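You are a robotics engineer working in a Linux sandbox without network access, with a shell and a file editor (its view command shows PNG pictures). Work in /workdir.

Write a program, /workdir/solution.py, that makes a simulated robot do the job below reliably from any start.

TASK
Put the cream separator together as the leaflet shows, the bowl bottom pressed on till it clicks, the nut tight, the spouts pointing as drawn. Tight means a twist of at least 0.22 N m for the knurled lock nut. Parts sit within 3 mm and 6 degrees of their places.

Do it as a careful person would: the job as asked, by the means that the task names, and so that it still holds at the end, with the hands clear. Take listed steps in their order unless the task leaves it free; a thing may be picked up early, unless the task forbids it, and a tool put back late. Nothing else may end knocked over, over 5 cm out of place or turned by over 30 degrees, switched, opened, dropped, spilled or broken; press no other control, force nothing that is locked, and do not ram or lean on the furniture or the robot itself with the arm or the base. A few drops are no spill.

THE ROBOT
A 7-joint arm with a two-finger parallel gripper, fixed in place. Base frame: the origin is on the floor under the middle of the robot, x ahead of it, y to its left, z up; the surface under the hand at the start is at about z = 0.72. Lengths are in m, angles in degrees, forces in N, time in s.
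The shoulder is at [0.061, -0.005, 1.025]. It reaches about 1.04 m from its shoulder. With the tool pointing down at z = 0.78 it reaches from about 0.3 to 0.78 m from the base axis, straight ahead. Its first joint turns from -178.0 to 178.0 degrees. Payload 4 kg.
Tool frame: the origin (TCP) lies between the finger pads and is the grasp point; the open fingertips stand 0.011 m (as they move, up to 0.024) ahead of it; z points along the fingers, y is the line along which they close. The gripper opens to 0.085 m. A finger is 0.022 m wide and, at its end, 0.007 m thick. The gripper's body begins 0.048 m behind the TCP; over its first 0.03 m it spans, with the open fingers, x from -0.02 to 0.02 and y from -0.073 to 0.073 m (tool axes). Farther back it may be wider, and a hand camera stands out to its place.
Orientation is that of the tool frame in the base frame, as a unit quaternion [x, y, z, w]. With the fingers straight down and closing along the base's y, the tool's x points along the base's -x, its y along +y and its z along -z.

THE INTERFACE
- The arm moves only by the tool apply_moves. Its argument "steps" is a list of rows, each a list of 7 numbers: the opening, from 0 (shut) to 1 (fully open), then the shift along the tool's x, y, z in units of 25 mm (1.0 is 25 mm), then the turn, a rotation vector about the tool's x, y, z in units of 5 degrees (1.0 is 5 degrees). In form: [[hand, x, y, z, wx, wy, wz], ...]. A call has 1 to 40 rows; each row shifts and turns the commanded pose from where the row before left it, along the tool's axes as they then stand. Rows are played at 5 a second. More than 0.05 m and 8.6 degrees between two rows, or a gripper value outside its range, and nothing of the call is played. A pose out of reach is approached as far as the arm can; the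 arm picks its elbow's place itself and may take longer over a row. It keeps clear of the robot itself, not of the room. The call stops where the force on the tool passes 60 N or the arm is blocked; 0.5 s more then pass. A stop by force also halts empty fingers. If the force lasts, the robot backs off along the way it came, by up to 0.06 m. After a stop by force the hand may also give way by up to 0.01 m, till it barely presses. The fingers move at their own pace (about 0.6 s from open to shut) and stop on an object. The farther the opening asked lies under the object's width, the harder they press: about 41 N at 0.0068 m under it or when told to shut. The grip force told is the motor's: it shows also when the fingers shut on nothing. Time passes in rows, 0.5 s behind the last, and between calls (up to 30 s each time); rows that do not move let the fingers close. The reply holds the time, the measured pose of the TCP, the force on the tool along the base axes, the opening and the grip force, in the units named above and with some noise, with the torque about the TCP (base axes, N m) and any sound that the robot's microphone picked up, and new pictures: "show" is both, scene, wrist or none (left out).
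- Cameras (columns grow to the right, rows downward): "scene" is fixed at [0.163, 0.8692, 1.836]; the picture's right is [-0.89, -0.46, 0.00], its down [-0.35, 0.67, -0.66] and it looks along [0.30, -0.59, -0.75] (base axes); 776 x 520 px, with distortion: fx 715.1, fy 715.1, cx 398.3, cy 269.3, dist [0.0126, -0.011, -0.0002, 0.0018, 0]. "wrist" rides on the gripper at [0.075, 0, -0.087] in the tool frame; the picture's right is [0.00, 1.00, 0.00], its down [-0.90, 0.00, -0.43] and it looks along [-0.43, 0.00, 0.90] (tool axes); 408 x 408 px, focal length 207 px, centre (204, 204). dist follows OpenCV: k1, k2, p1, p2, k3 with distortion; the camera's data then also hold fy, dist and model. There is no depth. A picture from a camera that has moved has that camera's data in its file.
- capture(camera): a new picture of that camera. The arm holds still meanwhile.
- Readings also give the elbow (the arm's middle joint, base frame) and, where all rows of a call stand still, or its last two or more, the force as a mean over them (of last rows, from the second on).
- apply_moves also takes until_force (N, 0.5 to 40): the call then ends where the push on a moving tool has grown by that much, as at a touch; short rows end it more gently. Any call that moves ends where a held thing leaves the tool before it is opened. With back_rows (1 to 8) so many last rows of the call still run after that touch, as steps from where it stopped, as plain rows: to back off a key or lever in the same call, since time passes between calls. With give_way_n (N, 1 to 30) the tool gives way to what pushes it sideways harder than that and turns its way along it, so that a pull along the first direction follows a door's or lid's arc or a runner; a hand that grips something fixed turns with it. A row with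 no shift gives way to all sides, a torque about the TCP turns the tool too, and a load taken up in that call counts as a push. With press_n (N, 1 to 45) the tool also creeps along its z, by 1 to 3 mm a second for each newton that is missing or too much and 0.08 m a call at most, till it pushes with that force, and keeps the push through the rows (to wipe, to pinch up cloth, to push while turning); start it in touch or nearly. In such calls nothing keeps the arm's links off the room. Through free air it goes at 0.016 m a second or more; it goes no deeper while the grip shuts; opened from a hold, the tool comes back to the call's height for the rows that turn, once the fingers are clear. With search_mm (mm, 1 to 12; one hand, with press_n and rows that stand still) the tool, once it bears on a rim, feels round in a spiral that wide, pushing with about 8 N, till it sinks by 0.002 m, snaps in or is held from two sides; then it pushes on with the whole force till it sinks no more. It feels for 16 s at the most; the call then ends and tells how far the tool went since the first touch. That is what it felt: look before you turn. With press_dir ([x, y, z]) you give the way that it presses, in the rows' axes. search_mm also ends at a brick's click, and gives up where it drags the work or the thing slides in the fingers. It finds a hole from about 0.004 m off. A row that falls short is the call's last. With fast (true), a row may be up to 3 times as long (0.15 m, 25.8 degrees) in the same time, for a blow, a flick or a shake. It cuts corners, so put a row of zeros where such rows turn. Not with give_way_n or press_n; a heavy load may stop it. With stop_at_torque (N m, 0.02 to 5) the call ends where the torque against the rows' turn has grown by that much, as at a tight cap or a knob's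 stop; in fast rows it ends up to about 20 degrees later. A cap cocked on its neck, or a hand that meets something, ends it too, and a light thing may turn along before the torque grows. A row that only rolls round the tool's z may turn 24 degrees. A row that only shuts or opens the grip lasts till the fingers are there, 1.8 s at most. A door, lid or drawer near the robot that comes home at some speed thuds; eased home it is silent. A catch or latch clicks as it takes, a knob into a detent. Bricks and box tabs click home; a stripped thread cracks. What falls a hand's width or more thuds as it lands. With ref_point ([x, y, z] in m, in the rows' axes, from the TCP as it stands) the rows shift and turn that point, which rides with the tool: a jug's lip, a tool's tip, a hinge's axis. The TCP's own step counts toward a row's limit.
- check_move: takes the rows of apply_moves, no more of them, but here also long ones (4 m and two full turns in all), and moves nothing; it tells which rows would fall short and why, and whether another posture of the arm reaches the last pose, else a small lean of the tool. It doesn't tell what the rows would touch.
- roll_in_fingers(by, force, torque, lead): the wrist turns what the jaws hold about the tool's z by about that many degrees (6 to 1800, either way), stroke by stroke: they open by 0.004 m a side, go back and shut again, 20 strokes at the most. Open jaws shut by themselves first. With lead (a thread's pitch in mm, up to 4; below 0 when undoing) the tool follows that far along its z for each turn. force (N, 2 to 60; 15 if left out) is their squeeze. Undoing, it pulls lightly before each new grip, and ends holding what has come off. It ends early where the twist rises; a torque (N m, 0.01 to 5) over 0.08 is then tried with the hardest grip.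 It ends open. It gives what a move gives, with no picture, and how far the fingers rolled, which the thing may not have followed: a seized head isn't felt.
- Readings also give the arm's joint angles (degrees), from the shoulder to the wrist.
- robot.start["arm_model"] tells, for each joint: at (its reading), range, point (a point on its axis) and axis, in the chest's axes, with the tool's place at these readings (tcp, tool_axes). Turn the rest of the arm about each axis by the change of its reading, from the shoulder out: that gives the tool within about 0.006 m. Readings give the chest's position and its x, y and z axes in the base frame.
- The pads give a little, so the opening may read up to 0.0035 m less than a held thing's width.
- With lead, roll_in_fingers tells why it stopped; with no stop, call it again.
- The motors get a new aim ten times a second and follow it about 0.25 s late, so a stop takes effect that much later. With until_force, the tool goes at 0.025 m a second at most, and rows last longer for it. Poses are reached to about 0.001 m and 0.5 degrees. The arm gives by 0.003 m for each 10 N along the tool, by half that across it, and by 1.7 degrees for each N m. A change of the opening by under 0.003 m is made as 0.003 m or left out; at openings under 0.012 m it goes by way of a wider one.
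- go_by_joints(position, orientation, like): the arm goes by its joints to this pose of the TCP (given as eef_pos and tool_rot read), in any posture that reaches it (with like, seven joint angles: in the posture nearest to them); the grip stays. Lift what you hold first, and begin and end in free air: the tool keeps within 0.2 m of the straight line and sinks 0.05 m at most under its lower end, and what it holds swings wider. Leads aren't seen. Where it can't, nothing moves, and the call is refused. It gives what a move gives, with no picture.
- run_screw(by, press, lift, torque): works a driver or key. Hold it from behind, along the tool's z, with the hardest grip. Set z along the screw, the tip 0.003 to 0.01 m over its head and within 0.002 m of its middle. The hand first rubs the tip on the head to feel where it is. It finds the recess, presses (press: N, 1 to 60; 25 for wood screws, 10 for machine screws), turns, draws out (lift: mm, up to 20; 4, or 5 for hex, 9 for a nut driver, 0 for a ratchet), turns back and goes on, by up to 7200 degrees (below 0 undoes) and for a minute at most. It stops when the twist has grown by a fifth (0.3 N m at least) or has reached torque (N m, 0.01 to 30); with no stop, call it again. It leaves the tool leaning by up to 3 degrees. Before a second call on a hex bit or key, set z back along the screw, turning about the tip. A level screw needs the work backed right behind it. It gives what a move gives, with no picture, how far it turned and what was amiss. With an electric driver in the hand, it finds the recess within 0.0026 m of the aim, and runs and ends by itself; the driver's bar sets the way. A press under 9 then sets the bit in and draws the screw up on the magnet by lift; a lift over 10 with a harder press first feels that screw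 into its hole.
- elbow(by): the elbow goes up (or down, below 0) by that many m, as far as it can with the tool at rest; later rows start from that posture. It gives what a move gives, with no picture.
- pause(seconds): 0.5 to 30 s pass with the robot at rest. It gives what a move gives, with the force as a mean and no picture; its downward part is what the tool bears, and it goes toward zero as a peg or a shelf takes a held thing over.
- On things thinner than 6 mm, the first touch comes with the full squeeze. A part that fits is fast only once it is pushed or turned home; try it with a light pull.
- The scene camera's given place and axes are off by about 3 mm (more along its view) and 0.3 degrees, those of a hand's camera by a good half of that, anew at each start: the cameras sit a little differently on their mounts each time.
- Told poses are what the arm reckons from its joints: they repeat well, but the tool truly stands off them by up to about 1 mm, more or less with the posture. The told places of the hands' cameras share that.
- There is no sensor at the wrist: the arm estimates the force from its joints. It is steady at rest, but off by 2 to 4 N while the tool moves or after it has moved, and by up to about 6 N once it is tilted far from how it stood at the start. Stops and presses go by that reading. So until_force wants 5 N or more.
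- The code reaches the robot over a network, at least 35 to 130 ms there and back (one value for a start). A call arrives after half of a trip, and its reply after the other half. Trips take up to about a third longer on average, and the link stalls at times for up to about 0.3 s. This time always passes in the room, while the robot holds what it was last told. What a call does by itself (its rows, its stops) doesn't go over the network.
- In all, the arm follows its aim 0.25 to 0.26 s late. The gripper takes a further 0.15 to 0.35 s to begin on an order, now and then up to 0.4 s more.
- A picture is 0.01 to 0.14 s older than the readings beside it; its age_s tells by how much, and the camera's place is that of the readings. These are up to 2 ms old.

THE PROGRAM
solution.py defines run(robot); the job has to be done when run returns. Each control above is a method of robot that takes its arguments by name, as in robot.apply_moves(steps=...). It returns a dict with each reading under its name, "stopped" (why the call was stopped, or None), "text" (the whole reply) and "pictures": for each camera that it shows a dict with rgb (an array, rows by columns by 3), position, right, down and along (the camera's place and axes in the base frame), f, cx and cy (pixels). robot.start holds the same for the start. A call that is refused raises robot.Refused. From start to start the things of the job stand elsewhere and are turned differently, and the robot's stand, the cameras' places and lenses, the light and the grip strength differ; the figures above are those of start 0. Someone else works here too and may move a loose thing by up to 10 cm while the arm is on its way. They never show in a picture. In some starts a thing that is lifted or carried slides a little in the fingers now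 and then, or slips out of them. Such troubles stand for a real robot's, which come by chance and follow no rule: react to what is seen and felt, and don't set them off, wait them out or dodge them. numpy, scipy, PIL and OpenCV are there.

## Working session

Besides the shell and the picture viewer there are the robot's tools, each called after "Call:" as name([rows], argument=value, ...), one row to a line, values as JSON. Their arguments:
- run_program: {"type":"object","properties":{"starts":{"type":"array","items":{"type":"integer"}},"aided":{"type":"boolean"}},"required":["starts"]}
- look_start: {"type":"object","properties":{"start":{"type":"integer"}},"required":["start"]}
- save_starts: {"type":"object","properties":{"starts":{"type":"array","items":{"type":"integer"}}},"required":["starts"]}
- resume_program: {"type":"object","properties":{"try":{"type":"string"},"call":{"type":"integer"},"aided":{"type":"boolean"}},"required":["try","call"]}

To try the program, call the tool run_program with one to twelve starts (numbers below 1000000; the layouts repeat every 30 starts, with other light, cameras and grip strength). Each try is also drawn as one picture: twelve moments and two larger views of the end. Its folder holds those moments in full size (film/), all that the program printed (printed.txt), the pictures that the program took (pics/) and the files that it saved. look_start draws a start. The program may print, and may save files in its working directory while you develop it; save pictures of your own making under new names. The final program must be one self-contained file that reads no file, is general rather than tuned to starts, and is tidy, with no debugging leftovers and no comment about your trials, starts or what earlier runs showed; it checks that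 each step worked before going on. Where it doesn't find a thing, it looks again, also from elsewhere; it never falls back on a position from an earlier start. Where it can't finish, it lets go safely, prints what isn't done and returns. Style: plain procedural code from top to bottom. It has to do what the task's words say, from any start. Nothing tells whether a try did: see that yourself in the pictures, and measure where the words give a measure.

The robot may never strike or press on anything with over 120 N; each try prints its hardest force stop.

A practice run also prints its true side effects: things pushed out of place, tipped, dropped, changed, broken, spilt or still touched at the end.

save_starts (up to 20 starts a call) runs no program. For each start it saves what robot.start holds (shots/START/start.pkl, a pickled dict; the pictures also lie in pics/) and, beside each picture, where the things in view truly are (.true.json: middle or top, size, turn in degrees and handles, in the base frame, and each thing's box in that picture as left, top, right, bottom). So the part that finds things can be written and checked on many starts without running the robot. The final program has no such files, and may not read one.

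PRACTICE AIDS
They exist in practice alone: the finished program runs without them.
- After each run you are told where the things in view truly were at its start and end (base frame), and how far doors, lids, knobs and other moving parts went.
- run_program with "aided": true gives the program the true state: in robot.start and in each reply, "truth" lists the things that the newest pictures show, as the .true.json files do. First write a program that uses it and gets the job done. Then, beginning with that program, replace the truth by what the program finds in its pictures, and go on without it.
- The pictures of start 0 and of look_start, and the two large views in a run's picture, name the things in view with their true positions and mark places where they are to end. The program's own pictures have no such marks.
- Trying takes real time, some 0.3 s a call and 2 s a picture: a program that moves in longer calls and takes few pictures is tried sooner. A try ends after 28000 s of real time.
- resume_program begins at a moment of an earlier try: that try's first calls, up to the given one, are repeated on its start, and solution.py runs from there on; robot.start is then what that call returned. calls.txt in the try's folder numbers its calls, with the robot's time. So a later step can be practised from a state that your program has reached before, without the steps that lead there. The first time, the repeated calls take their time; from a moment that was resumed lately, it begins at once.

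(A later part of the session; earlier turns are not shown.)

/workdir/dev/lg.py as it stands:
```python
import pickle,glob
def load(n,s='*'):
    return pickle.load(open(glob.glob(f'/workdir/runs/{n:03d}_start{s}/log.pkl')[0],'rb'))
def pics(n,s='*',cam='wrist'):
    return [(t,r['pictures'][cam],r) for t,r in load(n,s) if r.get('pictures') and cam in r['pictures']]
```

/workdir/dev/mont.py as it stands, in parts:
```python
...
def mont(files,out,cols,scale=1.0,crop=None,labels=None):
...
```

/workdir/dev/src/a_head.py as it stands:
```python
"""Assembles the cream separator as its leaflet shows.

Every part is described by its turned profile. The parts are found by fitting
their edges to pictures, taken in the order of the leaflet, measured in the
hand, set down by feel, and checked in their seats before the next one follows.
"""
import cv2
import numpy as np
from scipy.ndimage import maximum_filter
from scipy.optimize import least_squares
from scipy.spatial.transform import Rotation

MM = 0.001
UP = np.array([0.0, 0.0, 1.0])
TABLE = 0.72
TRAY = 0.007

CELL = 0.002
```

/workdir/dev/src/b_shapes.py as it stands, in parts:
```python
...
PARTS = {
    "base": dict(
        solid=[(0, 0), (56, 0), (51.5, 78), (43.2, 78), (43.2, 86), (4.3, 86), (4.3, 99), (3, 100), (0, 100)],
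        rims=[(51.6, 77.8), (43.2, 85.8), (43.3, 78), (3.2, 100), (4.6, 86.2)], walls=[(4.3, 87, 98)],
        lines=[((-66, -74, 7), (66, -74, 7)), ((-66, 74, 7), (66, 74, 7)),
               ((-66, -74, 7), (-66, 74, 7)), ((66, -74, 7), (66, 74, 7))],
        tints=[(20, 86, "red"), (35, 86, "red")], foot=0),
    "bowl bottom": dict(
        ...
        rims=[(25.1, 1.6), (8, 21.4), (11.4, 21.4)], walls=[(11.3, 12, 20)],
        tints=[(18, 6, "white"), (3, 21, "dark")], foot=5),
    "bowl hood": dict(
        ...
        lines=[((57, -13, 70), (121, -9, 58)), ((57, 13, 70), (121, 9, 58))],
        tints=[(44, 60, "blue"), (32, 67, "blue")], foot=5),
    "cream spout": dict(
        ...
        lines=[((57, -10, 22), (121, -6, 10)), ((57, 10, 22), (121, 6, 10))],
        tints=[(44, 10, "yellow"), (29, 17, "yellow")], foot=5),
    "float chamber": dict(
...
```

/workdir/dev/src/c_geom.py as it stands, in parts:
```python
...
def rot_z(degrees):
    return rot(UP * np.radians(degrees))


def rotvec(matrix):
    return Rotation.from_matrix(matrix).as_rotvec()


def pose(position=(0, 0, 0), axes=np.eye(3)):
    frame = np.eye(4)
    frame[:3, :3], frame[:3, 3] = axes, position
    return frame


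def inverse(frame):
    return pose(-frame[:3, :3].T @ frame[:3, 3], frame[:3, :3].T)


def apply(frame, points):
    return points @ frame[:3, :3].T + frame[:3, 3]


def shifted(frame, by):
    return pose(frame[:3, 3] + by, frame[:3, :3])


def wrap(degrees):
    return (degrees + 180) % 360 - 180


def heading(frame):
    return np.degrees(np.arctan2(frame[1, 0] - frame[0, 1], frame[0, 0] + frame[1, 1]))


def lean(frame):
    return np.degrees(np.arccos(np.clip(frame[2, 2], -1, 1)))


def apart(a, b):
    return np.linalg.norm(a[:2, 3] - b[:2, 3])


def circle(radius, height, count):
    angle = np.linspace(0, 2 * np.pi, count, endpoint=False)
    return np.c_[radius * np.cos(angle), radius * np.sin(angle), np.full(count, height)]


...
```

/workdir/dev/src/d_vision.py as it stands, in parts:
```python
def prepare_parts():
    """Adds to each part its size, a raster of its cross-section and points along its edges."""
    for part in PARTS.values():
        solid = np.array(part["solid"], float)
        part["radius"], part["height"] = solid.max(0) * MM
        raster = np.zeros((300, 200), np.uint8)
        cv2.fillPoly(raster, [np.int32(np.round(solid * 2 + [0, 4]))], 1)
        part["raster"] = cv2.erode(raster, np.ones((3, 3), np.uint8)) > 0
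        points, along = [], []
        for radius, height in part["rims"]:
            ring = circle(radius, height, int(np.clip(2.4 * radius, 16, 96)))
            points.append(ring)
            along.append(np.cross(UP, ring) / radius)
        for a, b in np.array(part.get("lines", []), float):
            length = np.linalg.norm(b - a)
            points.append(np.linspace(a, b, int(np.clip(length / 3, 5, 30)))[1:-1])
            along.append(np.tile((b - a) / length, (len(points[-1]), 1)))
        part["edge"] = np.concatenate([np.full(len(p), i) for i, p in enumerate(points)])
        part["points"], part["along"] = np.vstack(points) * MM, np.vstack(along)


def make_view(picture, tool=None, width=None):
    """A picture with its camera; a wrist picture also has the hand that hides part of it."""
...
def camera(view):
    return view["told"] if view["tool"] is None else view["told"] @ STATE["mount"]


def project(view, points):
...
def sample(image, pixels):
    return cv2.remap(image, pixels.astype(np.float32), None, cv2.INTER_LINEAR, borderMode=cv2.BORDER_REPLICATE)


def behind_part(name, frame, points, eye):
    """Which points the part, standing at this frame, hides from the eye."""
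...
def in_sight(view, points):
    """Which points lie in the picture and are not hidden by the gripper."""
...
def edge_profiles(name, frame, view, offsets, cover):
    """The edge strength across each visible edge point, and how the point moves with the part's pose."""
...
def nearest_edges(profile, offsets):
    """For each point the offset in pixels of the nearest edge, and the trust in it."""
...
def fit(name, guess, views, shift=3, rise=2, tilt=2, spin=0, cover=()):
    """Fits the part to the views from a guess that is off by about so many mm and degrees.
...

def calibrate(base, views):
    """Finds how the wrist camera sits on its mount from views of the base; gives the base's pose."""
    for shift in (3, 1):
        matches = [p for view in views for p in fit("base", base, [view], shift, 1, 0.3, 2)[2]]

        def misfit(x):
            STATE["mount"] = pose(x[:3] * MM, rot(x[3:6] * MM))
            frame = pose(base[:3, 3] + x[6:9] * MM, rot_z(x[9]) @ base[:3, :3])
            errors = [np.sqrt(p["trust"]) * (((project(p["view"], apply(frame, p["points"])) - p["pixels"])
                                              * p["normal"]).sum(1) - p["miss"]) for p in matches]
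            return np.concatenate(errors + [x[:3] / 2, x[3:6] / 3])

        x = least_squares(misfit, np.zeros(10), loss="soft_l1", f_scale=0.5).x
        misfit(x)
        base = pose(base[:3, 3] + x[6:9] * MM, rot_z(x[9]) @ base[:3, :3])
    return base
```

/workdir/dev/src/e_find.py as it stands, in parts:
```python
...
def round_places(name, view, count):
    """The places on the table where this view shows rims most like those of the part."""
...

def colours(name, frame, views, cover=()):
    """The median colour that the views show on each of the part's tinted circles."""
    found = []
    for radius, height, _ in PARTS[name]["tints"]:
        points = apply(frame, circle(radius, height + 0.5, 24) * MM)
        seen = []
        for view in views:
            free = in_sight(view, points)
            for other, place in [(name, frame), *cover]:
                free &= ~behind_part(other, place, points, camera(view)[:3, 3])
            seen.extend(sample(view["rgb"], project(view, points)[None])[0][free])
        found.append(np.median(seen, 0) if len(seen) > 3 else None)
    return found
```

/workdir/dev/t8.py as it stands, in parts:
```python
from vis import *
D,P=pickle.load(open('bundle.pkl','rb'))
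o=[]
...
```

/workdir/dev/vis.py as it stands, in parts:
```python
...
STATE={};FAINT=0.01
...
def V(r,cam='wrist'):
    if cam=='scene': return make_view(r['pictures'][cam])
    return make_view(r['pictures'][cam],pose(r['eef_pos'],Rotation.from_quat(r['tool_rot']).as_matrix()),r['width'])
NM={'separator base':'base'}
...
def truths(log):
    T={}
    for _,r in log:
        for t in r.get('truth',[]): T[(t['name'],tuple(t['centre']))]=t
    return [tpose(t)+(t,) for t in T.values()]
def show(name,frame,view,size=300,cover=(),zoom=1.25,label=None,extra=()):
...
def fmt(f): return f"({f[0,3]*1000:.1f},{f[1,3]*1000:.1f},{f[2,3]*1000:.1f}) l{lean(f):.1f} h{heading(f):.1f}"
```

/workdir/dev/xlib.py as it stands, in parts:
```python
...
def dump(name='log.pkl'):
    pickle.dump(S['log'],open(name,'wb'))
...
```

```bash
cd /workdir/dev; cat > t9.py <<'E'
from vis import *
D,P=pickle.load(open('bundle.pkl','rb'))
X=np.array([np.r_[(m:=inverse(v['tool'])@v['told'])[:3,3]*1000,np.degrees(rotvec(m[:3,:3]@rot_z(-90)))] for d in D for v in d['vs']])
print(np.round(X.mean(0),3),np.round(X.std(0),3))
r=load(8,4)[5][1];print({k:v for k,v in r['pictures']['wrist'].items() if k!='rgb'},r['eef_pos'],r['tool_rot'])
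CAM=pose(X.mean(0)[:3]*MM,rot(np.radians(X.mean(0)[3:]))@rot_z(90))
Ls=np.array([((-11,42.5,5),(-11,42.5,-21)),((-10,42.2,7),(11,42.2,7)),((11,41,7),(11,50,7)),((11,43.5,7),(11,43.5,-24))],float)
def setf():
    PARTS['pads']=dict(solid=[(0,0),(0.1,0.1),(0,0.1)],rims=[],lines=np.vstack([Ls,Ls*[1,-1,1]]));prepare_parts()
    p=PARTS['pads'];n=9
    l=p['lines'];p['points']=np.vstack([np.linspace(a,b,n)[1:-1] for a,b in l])*MM;p['along']=np.vstack([np.tile((b-a)/np.linalg.norm(b-a),(n-2,1)) for a,b in l]);p['edge']=np.repeat(np.arange(8),n-2)
F=[np.eye(4)]*len(D)
for it in range(7):
    setf();res=[];obs=[];qs=[]
    for i,d in enumerate(D):
        vs=[dict(v,tool=None,told=CAM@d['M']) for v in d['vs'][:9]]
        if it>1: f,q,pr=fit('pads',np.eye(4),vs,1.5,1.5,0,0);F[i]=f;qs.append(q)
        res.append(F[i][:3,3]*1000)
    mean=np.mean(res,0)
    for i,d in enumerate(D):
        f=shifted(F[i],-mean*MM);offs=np.arange(-2.5,2.6,0.5)
        for v in d['vs'][:9]:
            p=edge_profiles('pads',f,dict(v,tool=None,told=CAM@d['M']),offs,());m,t=nearest_edges(p,offs)
            obs+=[(e%4,*(pt*[1,np.sign(pt[1]),1]*1000),mm/(s[0] if e%4==2 else s[1]*np.sign(pt[1]))*1000,tt) for e,pt,mm,s,tt in zip(p['edge'],p['points'],m,p['slope'],t)]
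    obs=np.array(obs)
    for k in range(4):
        o=obs[(obs[:,0]==k)&(obs[:,5]>0.5)];a,b=Ls[k];u=(o[:,1:4]-a)@(b-a)/((b-a)@(b-a))
        m0,m1=np.median(o[u<0.45,4]),np.median(o[u>0.55,4]);sl=(m1-m0)/0.5*(k!=2);c=(m0+m1)/2
        Ls[k,:,0 if k==2 else 1]+=[c-sl/2,c+sl/2]
    print(it,np.round(mean,2),np.round(np.std(res,0),2),np.round(qs,2))
print(np.round(Ls,2).tolist());print(np.round(res,2).tolist())
E
python3 t9.py
```

```text
[ 7.5131e+01 -9.0000e-03 -8.7304e+01  1.0000e-02 -2.5498e+01 -2.8000e-02] [0.233 0.24  0.173 0.067 0.067 0.057]
{'position': array([0.58  , 0.1715, 0.9471]), 'right': array([ 7.492e-01,  6.623e-01, -3.000e-04]), 'down': array([ 0.5981, -0.6763,  0.4301]), 'along': array([ 0.2847, -0.3223, -0.9029]), 'f': 206.8, 'cx': 204.0, 'cy': 204.0, 'age_s': 0.098} [0.6299, 0.115, 0.8598] [0.411, 0.912, -0.001, 0.0]
0 [0. 0. 0.] [0. 0. 0.] []
1 [0. 0. 0.] [0. 0. 0.] []
2 [ 0.02 -0.08  0.09] [0.33 0.16 0.43] [0.8  0.74 0.78 0.73 0.77 0.71 0.74 0.78 0.67 0.71 0.8  0.72 0.72 0.8 ]
3 [-0.01 -0.08  0.05] [0.33 0.16 0.43] [0.79 0.74 0.79 0.73 0.77 0.71 0.74 0.78 0.66 0.71 0.81 0.7  0.72 0.8 ]
4 [-0.01 -0.08  0.03] [0.33 0.16 0.43] [0.79 0.74 0.79 0.73 0.77 0.71 0.73 0.78 0.66 0.71 0.81 0.7  0.72 0.8 ]
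5 [-0.01 -0.08  0.04] [0.33 0.16 0.44] [0.79 0.74 0.79 0.73 0.77 0.71 0.73 0.78 0.66 0.71 0.81 0.7  0.72 0.8 ]
6 [-0.01 -0.08  0.03] [0.33 0.16 0.43] [0.79 0.74 0.79 0.73 0.77 0.71 0.73 0.78 0.66 0.71 0.81 0.7  0.72 0.8 ]
[[[-11.0, 42.82, 5.0], [-11.0, 42.78, -21.0]], [[-10.0, 41.33, 7.0], [11.0, 40.87, 7.0]], [[11.28, 41.0, 7.0], [11.28, 50.0, 7.0]], [[11.0, 44.01, 7.0], [11.0, 44.04, -24.0]]]
[[0.07, 0.07, -0.37], [-0.05, 0.01, 0.12], [-0.7, -0.23, 0.13], [-0.66, -0.26, 0.16], [-0.19, -0.09, -0.4], [0.31, 0.3, 0.38], [-0.1, 0.12, -0.22], [0.07, -0.05, 0.31], [0.4, -0.07, -0.31], [-0.01, -0.08, 0.21], [0.41, -0.35, 1.28], [-0.19, -0.17, -0.41], [0.28, -0.1, -0.16], [0.18, -0.24, -0.23]]
```

```bash
cd /workdir/dev; python3 - <<'E'
s=open('src/b_shapes.py').read()
s=s.rstrip()[:-1]+'''    "finger pads": dict(
        solid=[(0, 0)], rims=[],
        lines=[((x, side * y, z), (u, side * v, w)) for side in (-1, 1) for x, y, z, u, v, w in (
            (-11, 42.8, 5, -11, 42.8, -21), (-10, 41.3, 7, 11, 40.9, 7),
            (11.3, 41, 7, 11.3, 50, 7), (11, 44, 7, 11, 44, -24))]),
}
'''
open('src/b_shapes.py','w').write(s)
s=open('src/d_vision.py').read()
s=s.replace('np.clip(length / 3, 5, 30)','np.clip(length / 3, 9, 30)')
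s=s[:s.index('def calibrate')]+'''def calibrate(views):
    """Finds how the wrist camera sits on its mount from where it sees the open finger pads."""
    mounts = np.array([inverse(view["tool"]) @ view["told"] for view in views])
    told = pose(mounts[:, :3, 3].mean(0), Rotation.from_matrix(mounts[:, :3, :3]).mean().as_matrix())
    in_tool = [dict(view, tool=None, told=told) for view in views]
    starts = [pose(told[:3, 2] * depth) for depth in (-0.005, 0, 0.005)]
    pads, score, _ = max((fit("finger pads", start, in_tool, 3, 3, 0) for start in starts), key=lambda f: f[1])
    STATE["eye"] = inverse(pads) @ told
    STATE["mount"] = inverse(told) @ STATE["eye"]
    return score

'''
open('src/d_vision.py','w').write(s)
E
cat > t10.py <<'E'
from vis import *
D,P=pickle.load(open('bundle.pkl','rb'))
C={};E=[]
for d in D[:-1]:
    STATE['mount']=np.eye(4)
    vs=[make_view(dict(right=v['told'][:3,0],down=v['told'][:3,1],along=v['told'][:3,2],position=v['told'][:3,3],rgb=v['rgb']*255,f=v['focal'][0],cx=204,cy=204),v['tool'],v['width']) for v in d['vs']]
    q=calibrate(vs[:1]);m1=STATE['mount'][:3,3]*1000
    q=calibrate(vs[:9]);print(d['s'],round(q,2),np.round(STATE['mount'][:3,3]*1000,1),np.round(m1,1),np.round(d['M'][:3,3]*1000,1))
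    for n,f,flat in d['I']:
        g,q,_=fit(n,f,vs,2,2,3)
        if q<0.4: print('   low',n,round(q,2));continue
        E.append((n,(g[:3,3]-f[:3,3])*1000,q))
        for (r,h,t),c in zip(PARTS[n]['tints'],colours(n,g,vs)):
            if c is not None: C.setdefault((t,n,r),[]).append(c)
for k in sorted(C):
    c=np.array(C[k])+0.02;x=np.c_[np.log(c[:,0]/c[:,1]),np.log(c[:,2]/c[:,1]),np.log(c.max(1))]
    print(k,' '.join(f'[{a:.2f} {b:.2f} {e:.2f}]' for a,b,e in zip(x.min(0),np.median(x,0),x.max(0))))
for n in PARTS:
    e=np.array([x[1] for x in E if x[0]==n])
    if len(e): print(n,np.round(e.mean(0),1),np.round(e.std(0),1),round(min(x[2] for x in E if x[0]==n),2))
E
python3 t10.py
```

```text
0 0.8 [ 1.2 -1.  -2.4] [ 1.2 -1.2 -2.7] [ 1.4 -0.6 -2.7]
1 0.75 [-0.2 -1.  -1.5] [-0.2 -1.1 -1.4] [-0.2 -0.8 -1.3]
2 0.78 [-1.6  1.2  0. ] [-1.6  1.2 -0.2] [-1.2  1.7  0.4]
3 0.74 [ 0.1 -0.6 -2. ] [ 0.2 -0.4 -2. ] [-0.5 -0.  -1.6]
4 0.77 [0.6 1.1 3.6] [0.7 0.8 3.2] [0.4 1.9 3.1]
5 0.71 [-0.2 -2.1  3. ] [-0.2 -2.3  2.9] [ 0.6 -2.2  3.1]
6 0.74 [ 1.1 -0.5 -0.1] [ 1.5 -0.9 -0.1] [ 0.9 -0.6 -0.2]
   low float chamber 0.37
8 0.76 [0.8 0.5 0.6] [0.9 0.4 0.4] [1.  0.7 0.7]
10 0.67 [-0.1  0.7  4.5] [-0.2  0.8  4.7] [-0.3  0.2  4.2]
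12 0.7 [-0.6 -0.5  3. ] [-0.7 -0.6  3. ] [-0.5 -0.7  3.3]
13 0.8 [-1.6 -0.2 -0.1] [-1.4 -0.1  0.2] [-1.2 -1.3  1. ]
14 0.71 [-1.2  0.2  1. ] [-1.4  0.2  1.2] [-1.1  0.2  0.8]
26 0.73 [-2.4  0.8 -3.5] [-1.9  0.6 -3.4] [-2.2  0.7 -3.9]
('black', 'tap pin', 5) [-0.16 -0.00 0.13] [0.06 0.14 0.26] [-1.52 -1.23 -0.80]
('blue', 'skim milk spout', 32) [-1.05 -0.83 -0.56] [0.30 0.45 0.62] [-1.15 -0.72 -0.20]
('blue', 'skim milk spout', 44) [-0.94 -0.67 -0.39] [0.29 0.40 0.59] [-1.44 -0.76 -0.12]
('brass', 'lock nut', 11.5) [0.11 0.28 0.41] [-1.21 -1.10 -0.70] [-0.81 -0.54 -0.30]
('dark', 'bowl bottom', 1.5) [-0.15 -0.01 0.05] [-0.03 0.08 0.15] [-1.66 -1.18 -0.79]
('dark', 'bowl hood', 5) [-0.61 -0.29 0.33] [0.01 0.27 0.40] [-2.93 -2.38 -1.38]
('dark', 'lock nut', 3) [-0.47 0.44 0.80] [-1.48 -0.46 0.20] [-2.95 -2.04 -1.19]
('dark', 'milk tank', 2) [-0.57 -0.30 -0.03] [0.02 0.31 0.48] [-3.31 -2.61 -0.72]
('dark', 'top disc', 3) [-0.30 0.05 0.12] [-0.12 -0.04 0.20] [-1.90 -1.16 -0.42]
('green', 'cone disc', 2) [-0.40 -0.29 -0.12] [-0.12 -0.08 -0.02] [-0.53 -0.31 -0.05]
('green', 'rubber ring', 20) [-0.50 -0.38 -0.21] [-0.15 -0.10 -0.04] [-0.82 -0.64 -0.40]
('orange', 'float', 4) [0.21 0.33 0.53] [-0.95 -0.54 -0.25] [-0.15 -0.06 0.00]
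('orange', 'float', 18) [0.20 0.35 0.54] [-1.09 -0.60 -0.26] [-0.15 -0.06 0.01]
('red', 'base', 20) [0.49 0.85 0.99] [-0.13 -0.07 0.07] [-0.46 -0.24 -0.06]
('red', 'base', 35) [0.58 0.85 1.01] [-0.13 -0.07 0.07] [-0.45 -0.23 -0.07]
('rubber', 'rubber ring', 28.4) [0.27 0.44 0.59] [-0.25 -0.14 -0.08] [-0.45 -0.35 -0.17]
('steel', 'bowl bottom', 22) [-0.04 0.02 0.05] [-0.06 -0.00 0.05] [-0.63 -0.34 -0.24]
('steel', 'bowl hood', 22) [-0.01 0.04 0.05] [-0.05 -0.01 0.03] [-0.56 -0.32 -0.14]
('steel', 'cone disc', 17) [-0.07 0.00 0.05] [-0.05 0.00 0.06] [-0.55 -0.36 -0.14]
('steel', 'milk tank', 35) [-0.12 -0.02 0.03] [-0.06 -0.01 0.04] [-0.76 -0.42 0.02]
('white', 'float chamber', 15) [-0.05 0.00 0.04] [-0.05 -0.01 0.01] [-0.32 -0.05 0.02]
('white', 'float chamber', 42) [-0.06 0.01 0.04] [-0.07 -0.02 0.03] [-0.73 -0.26 -0.04]
('white', 'top disc', 18) [-0.04 0.00 0.05] [-0.03 -0.00 0.03] [-0.18 -0.05 0.02]
('yellow', 'cream spout', 29) [0.10 0.23 0.38] [-1.30 -1.05 -0.73] [-1.58 -0.89 0.00]
('yellow', 'cream spout', 44) [0.03 0.23 0.29] [-1.13 -0.70 -0.18] [-1.75 -1.06 0.02]
base [-0.  -0.  -0.2] [0.4 0.3 0.6] 0.47
bowl bottom [-0.3 -0.1 -0.8] [1.1 0.4 2.8] 0.43
rubber ring [-0.   0.1 -0.8] [0.5 0.7 1.2] 0.51
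cone disc [ 0.1 -0.2  0.1] [0.6 0.7 0.8] 0.49
top disc [-0.1 -0.1 -0.4] [0.7 0.6 0.6] 0.45
bowl hood [ 0.1 -0.1  0.1] [0.6 0.6 0.9] 0.46
lock nut [ 0.1  0.  -0.3] [0.7 0.9 1.2] 0.45
skim milk spout [ 0.  -0.1  0.2] [0.5 0.6 0.8] 0.52
cream spout [ 0.1 -0.   0.6] [0.7 0.5 1.4] 0.43
float chamber [ 0.  -0.4  0.2] [0.8 0.8 0.5] 0.49
float [-0.1  0.1  0.4] [0.8 0.8 0.8] 0.49
milk tank [-0.2 -0.4  0.6] [0.8 0.7 0.8] 0.58
tap pin [-0.5  0.3 -0.6] [0.9 1.4 0.7] 0.48
```

```bash
cd /workdir/dev; python3 - <<'E'
s=open('src/b_shapes.py').read()
s=s.replace('tints=[(18, 6, "white"), (3, 21, "dark")]','tints=[(18, 6, "white")]')
s=s.replace('tints=[(20, 86, "red"), (35, 86, "red")], foot=0','tints=[(20, 86, "red"), (35, 86, "red")], mark=((61, -22, 47), (61, 22, 47), "black"), foot=0')
s=s.replace('tints=[(44, 60, "blue"), (32, 67, "blue")], foot=5','tints=[(44, 60, "blue"), (32, 67, "blue")], mark=((66, 0, 66), (114, 0, 58), "blue"), foot=5')
s=s.replace('tints=[(44, 10, "yellow"), (29, 17, "yellow")], foot=5','tints=[(44, 10, "yellow"), (29, 17, "yellow")], mark=((66, 0, 19), (114, 0, 10), "yellow"), foot=5')
s+='''
# The parts in the order of the leaflet.
ORDER = ["bowl bottom", "rubber ring"] + 6 * ["cone disc"] + [
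    "top disc", "bowl hood", "lock nut", "skim milk spout", "cream spout", "float chamber", "float",
    "milk tank", "tap pin"]

# Ranges of log(red / green), log(blue / green) and log(brightness).
TINTS = dict(
    black=((-0.3, -0.2, -9), (0.3, 0.5, -0.7)), dark=((-9, -9, -9), (9, 9, -0.6)),
    blue=((-2, 0.25, -9), (-0.35, 1, 1)), brass=((0.05, -1.6, -1.4), (0.5, -0.6, 1)),
    green=((-0.7, -0.2, -1.5), (-0.1, 0.05, 1)), orange=((0.18, -1.5, -0.4), (0.7, -0.25, 1)),
    red=((0.45, -0.2, -1.3), (1.4, 0.15, 1)), rubber=((0.22, -0.35, -1), (0.9, 0, 1)),
    steel=((-0.12, -0.08, -1.2), (0.08, 0.08, 1)), white=((-0.07, -0.07, -0.3), (0.07, 0.07, 1)),
    yellow=((0, -1.6, -9), (0.35, -0.5, 1)))

# The leaflet: its width, and how far back and up its upper edge lies from the lower one.
SHEET = (0.42, 0.177, 0.238)
'''
open('src/b_shapes.py','w').write(s)
s=open('src/e_find.py').read()
s=s[:s.index('def colours')]+'''def likeness(rgb, tint):
    """From 0 to 1, how well these colours pass for the tint."""
    shade = np.log(rgb + 0.02)
    shade = np.stack([shade[..., 0] - shade[..., 1], shade[..., 2] - shade[..., 1], shade.max(-1)], -1)
    return np.exp(-(((shade - np.clip(shade, *TINTS[tint])) / [0.08, 0.1, 0.25]) ** 2).sum(-1))


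def colours_at(points, views, cover):
    """The colours that the views show at those of these points that nothing hides."""
    colours = [np.zeros((0, 3))]
    for view in views:
        free = in_sight(view, points)
        for name, frame in cover:
            free &= ~behind_part(name, frame, points, camera(view)[:3, 3])
        colours.append(sample(view["rgb"], project(view, points)[None])[0][free])
    return np.vstack(colours)


def tint_match(name, frame, views):
    match = 1.0
    for radius, height, tint in PARTS[name]["tints"]:
        colours = colours_at(apply(frame, circle(radius, height + 0.5, 24) * MM), views, [(name, frame)])
        match *= 0.4 + 0.6 * likeness(np.median(colours, 0), tint) if len(colours) > 3 else 0.8
    return match


def turned_to_mark(name, frame, views):
    """Turns a part that is not round about its axis till its lines and its mark agree with the views."""
    part = PARTS[name]
    mark = np.linspace(*part["mark"][:2], 9) * MM
    merits = []
    for angle in range(0, 360, 4):
        turned = frame @ pose(axes=rot_z(angle))
        colours = colours_at(apply(turned, mark), views, [])
        merits.append((likeness(colours, part["mark"][2]).sum() / (len(colours) + 4), angle))
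    turns = [frame @ pose(axes=rot_z(angle)) for _, angle in sorted(merits)[:-5:-1]]
    return max((fit(name, turned, views, 1, 1, 1, 4)[:2] for turned in turns), key=lambda found: found[1])


def candidates(name, views, near=None):
    """Poses at which the views may show this part, each with a merit from 0 to 1."""
    many = 9 if name in ("cone disc", "tap pin") else 4
    places = sorted((place for view in views for place in round_places(name, view, many)), key=lambda p: -p[0])
    tried, found = [], []
    for _, guess in places:
        if len(tried) > many + 4 or any(apart(guess, other) < 0.008 for other in tried):
            continue
        tried.append(guess)
        showing = [view for view in views if in_sight(view, apply(guess, PARTS[name]["points"])).mean() > 0.3]
        showing.sort(key=lambda view: apart(camera(view), guess))
        frame, score = max((fit(name, guess, showing[:4], 3, 3, tilt)[:2] for tilt in (1, 7)), key=lambda f: f[1])
        match = tint_match(name, frame, showing[:3])
        if "mark" in PARTS[name] and score * match > 0.25:
            frame, score = turned_to_mark(name, frame, showing[:4])
        astray = max(abs(frame[2, 3] - TABLE - PARTS[name]["foot"] * MM) - 0.014, 0)
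        found.append((score * match * np.exp(-(astray / 0.005) ** 2), frame))
    return found


def find_parts(names, views):
    """Shares out the round things in the views among these parts; gives each one's pose, or None."""
    places, entries = [], []
    for name in dict.fromkeys(names):
        entries += [(merit, name, frame) for merit, frame in candidates(name, views) if merit > 0.25]
    for merit, name, frame in sorted(entries, key=lambda entry: -entry[0]):
        for place in places:
            first, (_, there) = next(iter(place.items()))
            if apart(frame, there) < 0.9 * max(PARTS[name]["radius"], PARTS[first]["radius"]):
                place.setdefault(name, (merit, frame))
                break
        else:
            places.append({name: (merit, frame)})
    merits = np.array([[place.get(name, [0])[0] for place in places] + [0.01] * len(names) for name in names])
    chosen = linear_sum_assignment(merits, maximize=True)[1]
    STATE["debug"] = merits, chosen
    return [places[i][name][1] if i < len(places) else None for name, i in zip(names, chosen)]


def find_leaflet(views, base):
    """The middle of the leaflet's lower edge, with x to its back, from where the views show white paper."""
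    width, back, up = SHEET
    across, along = (grid.ravel() for grid in np.meshgrid(np.linspace(-0.56, 0.56, 15), np.linspace(-0.08, 0.92, 11)))
    points = np.c_[along * back, across * width, np.maximum(along, 0) * up]
    sign = np.where((abs(across) < 0.5) & (along > 0), 1, -2.5)
    masks = []
    for view in views:
        rows, columns = view["rgb"].shape[:2]
        mask = cv2.blur(np.float32(likeness(view["rgb"] * 1.3, "white")), (7, 7)) - 0.4
        mask[int(0.56 * rows):] = mask[0] = mask[:, 0] = mask[:, -1] = 0
        masks.append(mask)
    random = np.random.default_rng(0)
    trials = random.uniform([-0.45, -0.5, -0.6], [-0.05, 0.5, 0.6], (12000, 3))
    for spread in (0.02, 0.01, 0.005, 0.002, 0):
        turn = np.exp(1j * (trials[:, 2:] + np.pi)) * (points[:, 0] + 1j * points[:, 1])
        local = np.dstack([turn.real + trials[:, :1], turn.imag + trials[:, 1:2], 0 * turn.real + points[:, 2]])
        merit = sum(sample(mask, project(view, apply(base, local))) for view, mask in zip(views, masks)) @ sign
        best = trials[np.argsort(-merit)[:20]]
        trials = np.vstack([best, best.repeat(80, 0) + random.normal(size=(1600, 3)) * spread * [1, 1, 4]])
    return base @ pose([*best[0, :2], 0], rot_z(180 + np.degrees(best[0, 2])))
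'''
open('src/e_find.py','w').write(s)
s=open('src/a_head.py').read().replace('import least_squares','import linear_sum_assignment');open('src/a_head.py','w').write(s)
E
cat > t11.py <<'E'
from vis import *
import time,sys
from multiprocessing import Pool
cv2.setNumThreads(1)
def one(a):
    run,s=a
    STATE['mount']=np.eye(4)
    L=load(run,s);T=truths([x for x in L if x[0].startswith('sv')])
    sv=[V(r) for t,r in L if t.startswith('sv')]
    calibrate(sv);t0=time.time()
    names=['base']+ORDER;F=find_parts(names,sv);t1=time.time()
    m,ch=STATE['debug'];msg=[]
    for i,(n,f) in enumerate(zip(names,F)):
        if f is None: msg.append(f'{n} MISSING');continue
        tr=[(apart(f,tf),tf,t) for tn,tf,t in T if tn==n]
        second=max(x for j,x in enumerate(m[i]) if j not in [ch[k] for k in range(len(names)) if names[k]==n])
        if m[i,ch[i]]<0.45 or second>m[i,ch[i]]*0.8: msg.append(f'{n} merit {m[i,ch[i]]:.2f} 2nd {second:.2f}')
        if tr:
            d,tf,t=min(tr,key=lambda x:x[0]);c=lambda g:apply(g,UP*PARTS[n]['height']/2)
            e=np.linalg.norm(c(f)-c(tf))
            if e>0.0035 or abs(lean(f)-t['tilt'])>4 or ('mark' in PARTS[n] and abs(wrap(heading(f)-heading(tf)))>2.5): msg.append(f'{n} {fmt(f)} vs {fmt(tf)} t{t["tilt"]}')
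    lf=find_leaflet(sv,F[0]);rel=inverse(F[0])@lf
    v=sv[4];im=np.uint8(255*v['rgb'][:,:,::-1]).copy()
    w,b,u=SHEET;cv2.polylines(im,[np.int32(project(v,apply(lf,np.array([[b*.5,-w/2,u*.5],[0,-w/2,0],[0,w/2,0],[b*.5,w/2,u*.5]]))))],False,(0,0,255),1)
    return s,round(t1-t0),round(time.time()-t1),fmt(rel),msg,im[:240],F
R=Pool(2).map(one,[(8,s) for s in (0,1,2,3,4,5,6,8,10,12,13,14)])
for r in R: print(r[:5])
mont([r[5] for r in R],'m1.png',4);pickle.dump([(r[0],r[6]) for r in R],open('found.pkl','wb'))
E
time OMP_NUM_THREADS=1 OPENBLAS_NUM_THREADS=1 python3 t11.py
```

```text
(0, 13, 1, '(-175.7,-259.1,0.0) l0.0 h174.5', ['cone disc (593.0,91.4,737.1) l4.0 h0.0 vs (593.0,91.0,737.8) l0.0 h-179.0 t0'])
(1, 14, 1, '(-207.9,-276.5,0.0) l0.0 h-178.5', ['bowl bottom merit 0.42 2nd 0.30', 'cone disc (473.7,312.9,736.3) l6.7 h-0.0 vs (473.0,314.0,737.8) l0.0 h179.0 t0', 'cone disc (554.4,311.8,736.5) l4.7 h-0.0 vs (554.0,313.0,737.8) l0.0 h179.0 t0', 'top disc merit 0.62 2nd 0.53', 'float chamber merit 0.34 2nd 0.01', 'float (764.4,390.9,722.5) l6.8 h-0.1 vs (764.0,391.0,725.5) l0.0 h-6.0 t14', 'tap pin MISSING'])
(2, 14, 1, '(-192.2,-282.0,0.0) l0.0 h169.0', ['rubber ring (377.9,278.6,730.6) l1.0 h-0.0 vs (378.0,278.0,735.0) l0.0 h-180.0 t0', 'top disc merit 0.47 2nd 0.51', 'float MISSING'])
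(3, 13, 1, '(-204.1,-269.6,0.0) l0.0 h173.0', ['top disc (596.6,502.8,727.2) l4.1 h-0.1 vs (596.0,505.0,727.3) l0.0 h59.0 t0'])
(4, 14, 1, '(-203.0,-244.8,0.0) l0.0 h-168.1', ['rubber ring (477.6,377.4,734.5) l5.4 h-0.0 vs (478.0,378.0,735.0) l0.0 h-180.0 t0', 'cone disc (559.0,457.8,735.5) l6.0 h-0.1 vs (559.0,459.0,737.8) l0.0 h-180.0 t0', 'top disc merit 0.61 2nd 0.54'])
(5, 14, 1, '(-212.5,-251.8,0.0) l0.0 h-176.2', ['top disc merit 0.58 2nd 0.51'])
(6, 13, 1, '(-153.8,-267.2,0.0) l0.0 h179.1', ['top disc merit 0.51 2nd 0.45', 'cream spout MISSING', 'float chamber merit 0.38 2nd 0.01', 'float (558.0,485.1,720.8) l5.9 h-0.0 vs (558.0,485.0,724.5) l0.0 h81.0 t11', 'tap pin MISSING'])
(8, 13, 1, '(-190.5,-252.8,0.0) l0.0 h179.3', ['bowl bottom MISSING', 'rubber ring (381.9,330.0,735.7) l4.1 h-0.0 vs (383.0,331.0,735.0) l0.0 h-178.0 t0', 'top disc merit 0.59 2nd 0.49', 'tap pin merit 0.60 2nd 0.48', 'tap pin (413.9,485.4,724.6) l0.3 h0.0 vs (417.0,485.0,727.5) l0.0 h-178.0 t0'])
(10, 13, 1, '(-204.5,-261.8,0.0) l0.0 h-175.1', ['cone disc (465.3,309.8,738.2) l4.7 h0.0 vs (465.0,310.0,737.8) l0.0 h-172.0 t0', 'cream spout (563.8,-483.8,728.0) l5.6 h-109.6 vs (562.5,-486.5,723.5) l0.0 h-110.0 t5', 'tap pin MISSING'])
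(12, 13, 1, '(-181.6,-271.5,0.0) l0.0 h176.7', ['rubber ring (528.0,278.5,734.8) l5.1 h-0.0 vs (528.0,278.0,735.0) l0.0 h-180.0 t0', 'top disc merit 0.44 2nd 0.46', 'top disc (598.3,509.4,720.6) l6.0 h0.1 vs (599.0,510.0,720.3) l0.0 h-52.0 t0'])
(13, 13, 1, '(-207.2,-255.9,0.0) l0.0 h179.6', ['rubber ring (217.7,408.0,736.1) l7.0 h0.0 vs (216.0,408.0,735.0) l0.0 h-132.0 t0', 'top disc merit 0.56 2nd 0.50', 'cream spout (694.5,-96.9,731.2) l0.3 h-176.9 vs (694.5,-97.2,726.5) l0.0 h-177.0 t0'])
(14, 13, 1, '(-185.8,-251.2,0.0) l0.0 h-177.7', ['rubber ring (528.9,278.2,734.4) l6.9 h0.1 vs (528.0,278.0,735.0) l0.0 h-180.0 t0', 'top disc merit 0.44 2nd 0.42', 'cream spout (545.1,-428.4,728.0) l4.8 h-108.8 vs (543.9,-428.3,724.5) l0.0 h-109.0 t6'])
real	1m30.174s
user	2m53.328s
sys	0m3.292s
```

View /workdir/dev/m1.png

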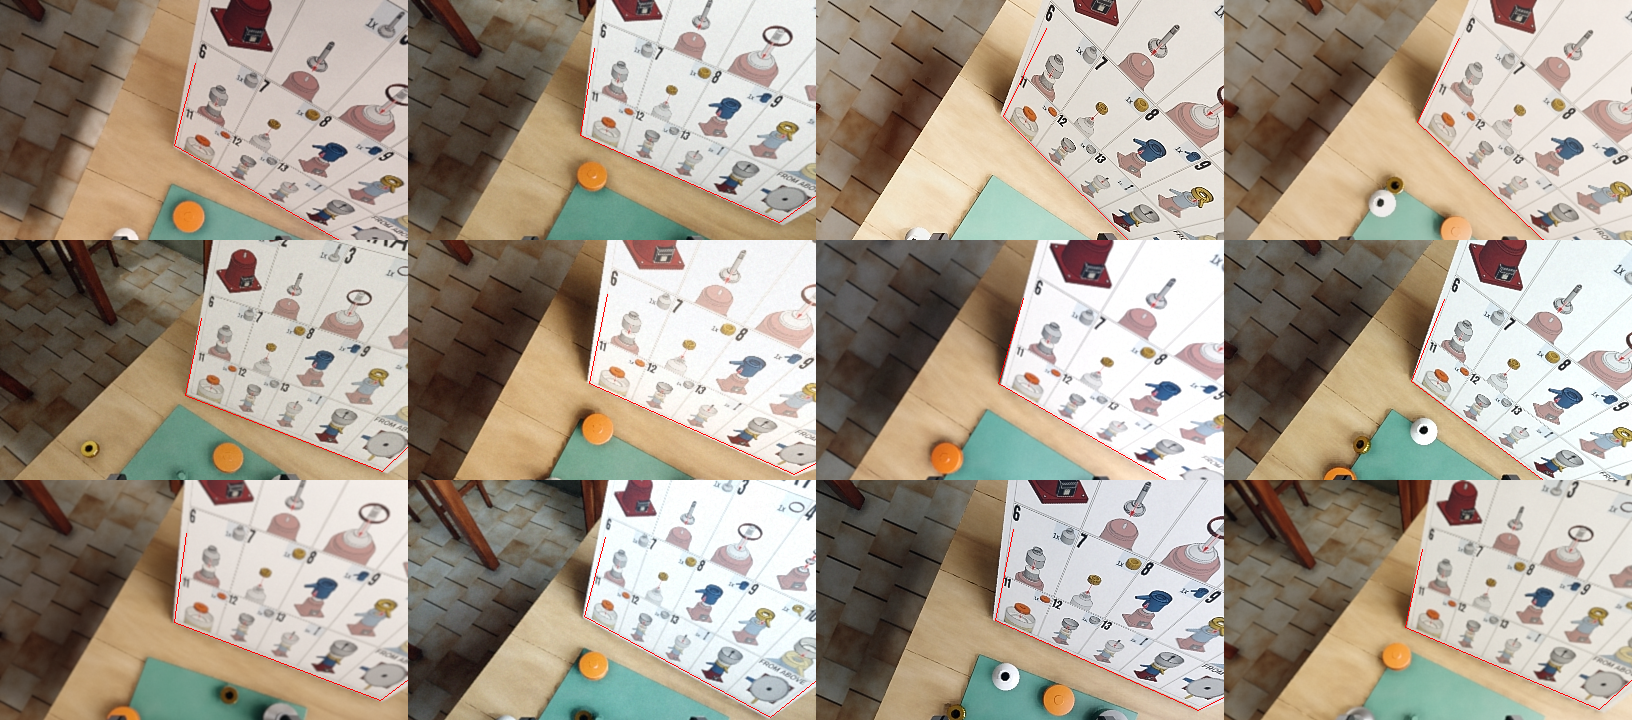

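```bash
cd /workdir/dev; cat > t12.py <<'E'
from vis import *
D,P=pickle.load(open('bundle.pkl','rb'))
o=[]
for s,n in ((2,'float'),(6,'cream spout'),(8,'bowl bottom'),(1,'bowl bottom'),(1,'float chamber'),(1,'tap pin'),(10,'tap pin'),(2,'top disc')):
    STATE['mount']=np.eye(4)
    L=load(8,s);sv=[V(r) for t,r in L if t.startswith('sv')];calibrate(sv)
    f=[i[1] for d in D if d['s']==s for i in d['I'] if i[0]==n]
    if not f: print('none');o+=[np.uint8(255*v['rgb'][:,:,::-1])[:300,54:354] for v in (sv[0],sv[5],sv[6])];continue
    f=f[0]
    showing=sorted([v for v in sv if in_sight(v,apply(f,PARTS[n]['points'])).mean()>0.3],key=lambda v:apart(camera(v),f))
    g,q,_=fit(n,f,showing[:4],3,3,5)
    print(s,n,fmt(f),fmt(g),round(q,2),len(showing),round(float(tint_match(n,g,showing[:3])),2),[np.round(np.median(colours_at(apply(g,circle(r,h+.5,24)*MM),showing[:3],[(n,g)]),0),2) for r,h,t in PARTS[n]['tints']],[(round(float(m),2),round(apart(x,f)*1000)) for m,x in candidates(n,sv) if apart(x,f)<0.03])
    o+=[show(n,g,v,300,zoom=1.8) for v in (showing*3)[:3]]
mont(o,'m1.png',6)
E
python3 t12.py
```

```text
2 float (374.4,528.1,720.0) l0.0 h-35.0 (374.8,527.3,721.1) l4.8 h-34.9 0.47 3 1.0 [array([0.97, 0.79, 0.6 ]), array([0.97, 0.78, 0.6 ])] []
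6 cream spout (454.3,-418.0,727.0) l0.0 h-99.3 (454.7,-417.6,726.0) l0.1 h-99.3 0.67 3 0.4 [array([1.  , 0.97, 0.8 ]), array([0.98, 0.88, 0.41])] [(0.24, 0)]
none
1 bowl bottom (430.6,67.2,720.0) l0.0 h0.0 (428.5,66.6,720.1) l2.5 h-0.0 0.42 2 1.0 [array([0.64, 0.65, 0.67]), array([0.19, 0.21, 0.23])] [(0.42, 2)]
1 float chamber (683.5,-236.1,727.0) l0.0 h-168.0 (683.5,-237.0,727.1) l0.5 h-168.0 0.79 4 0.44 [array([0.68, 0.7 , 0.66]), array([0.46, 0.47, 0.44])] [(0.34, 1), (0.34, 1)]
1 tap pin (513.5,384.2,728.0) l0.0 h179.0 (513.0,385.7,725.8) l1.0 h179.0 0.59 2 1.0 [array([0.2 , 0.21, 0.25])] []
10 tap pin (495.1,386.3,728.0) l0.0 h-172.0 (495.5,380.3,729.9) l3.3 h-171.9 0.5 2 1.0 [array([0.22, 0.22, 0.25])] []
2 top disc (480.4,513.5,720.0) l0.0 h120.0 (481.9,513.7,718.6) l1.8 h120.0 0.47 3 1.0 [array([0.97, 0.98, 0.97])] [(0.47, 1)]
```

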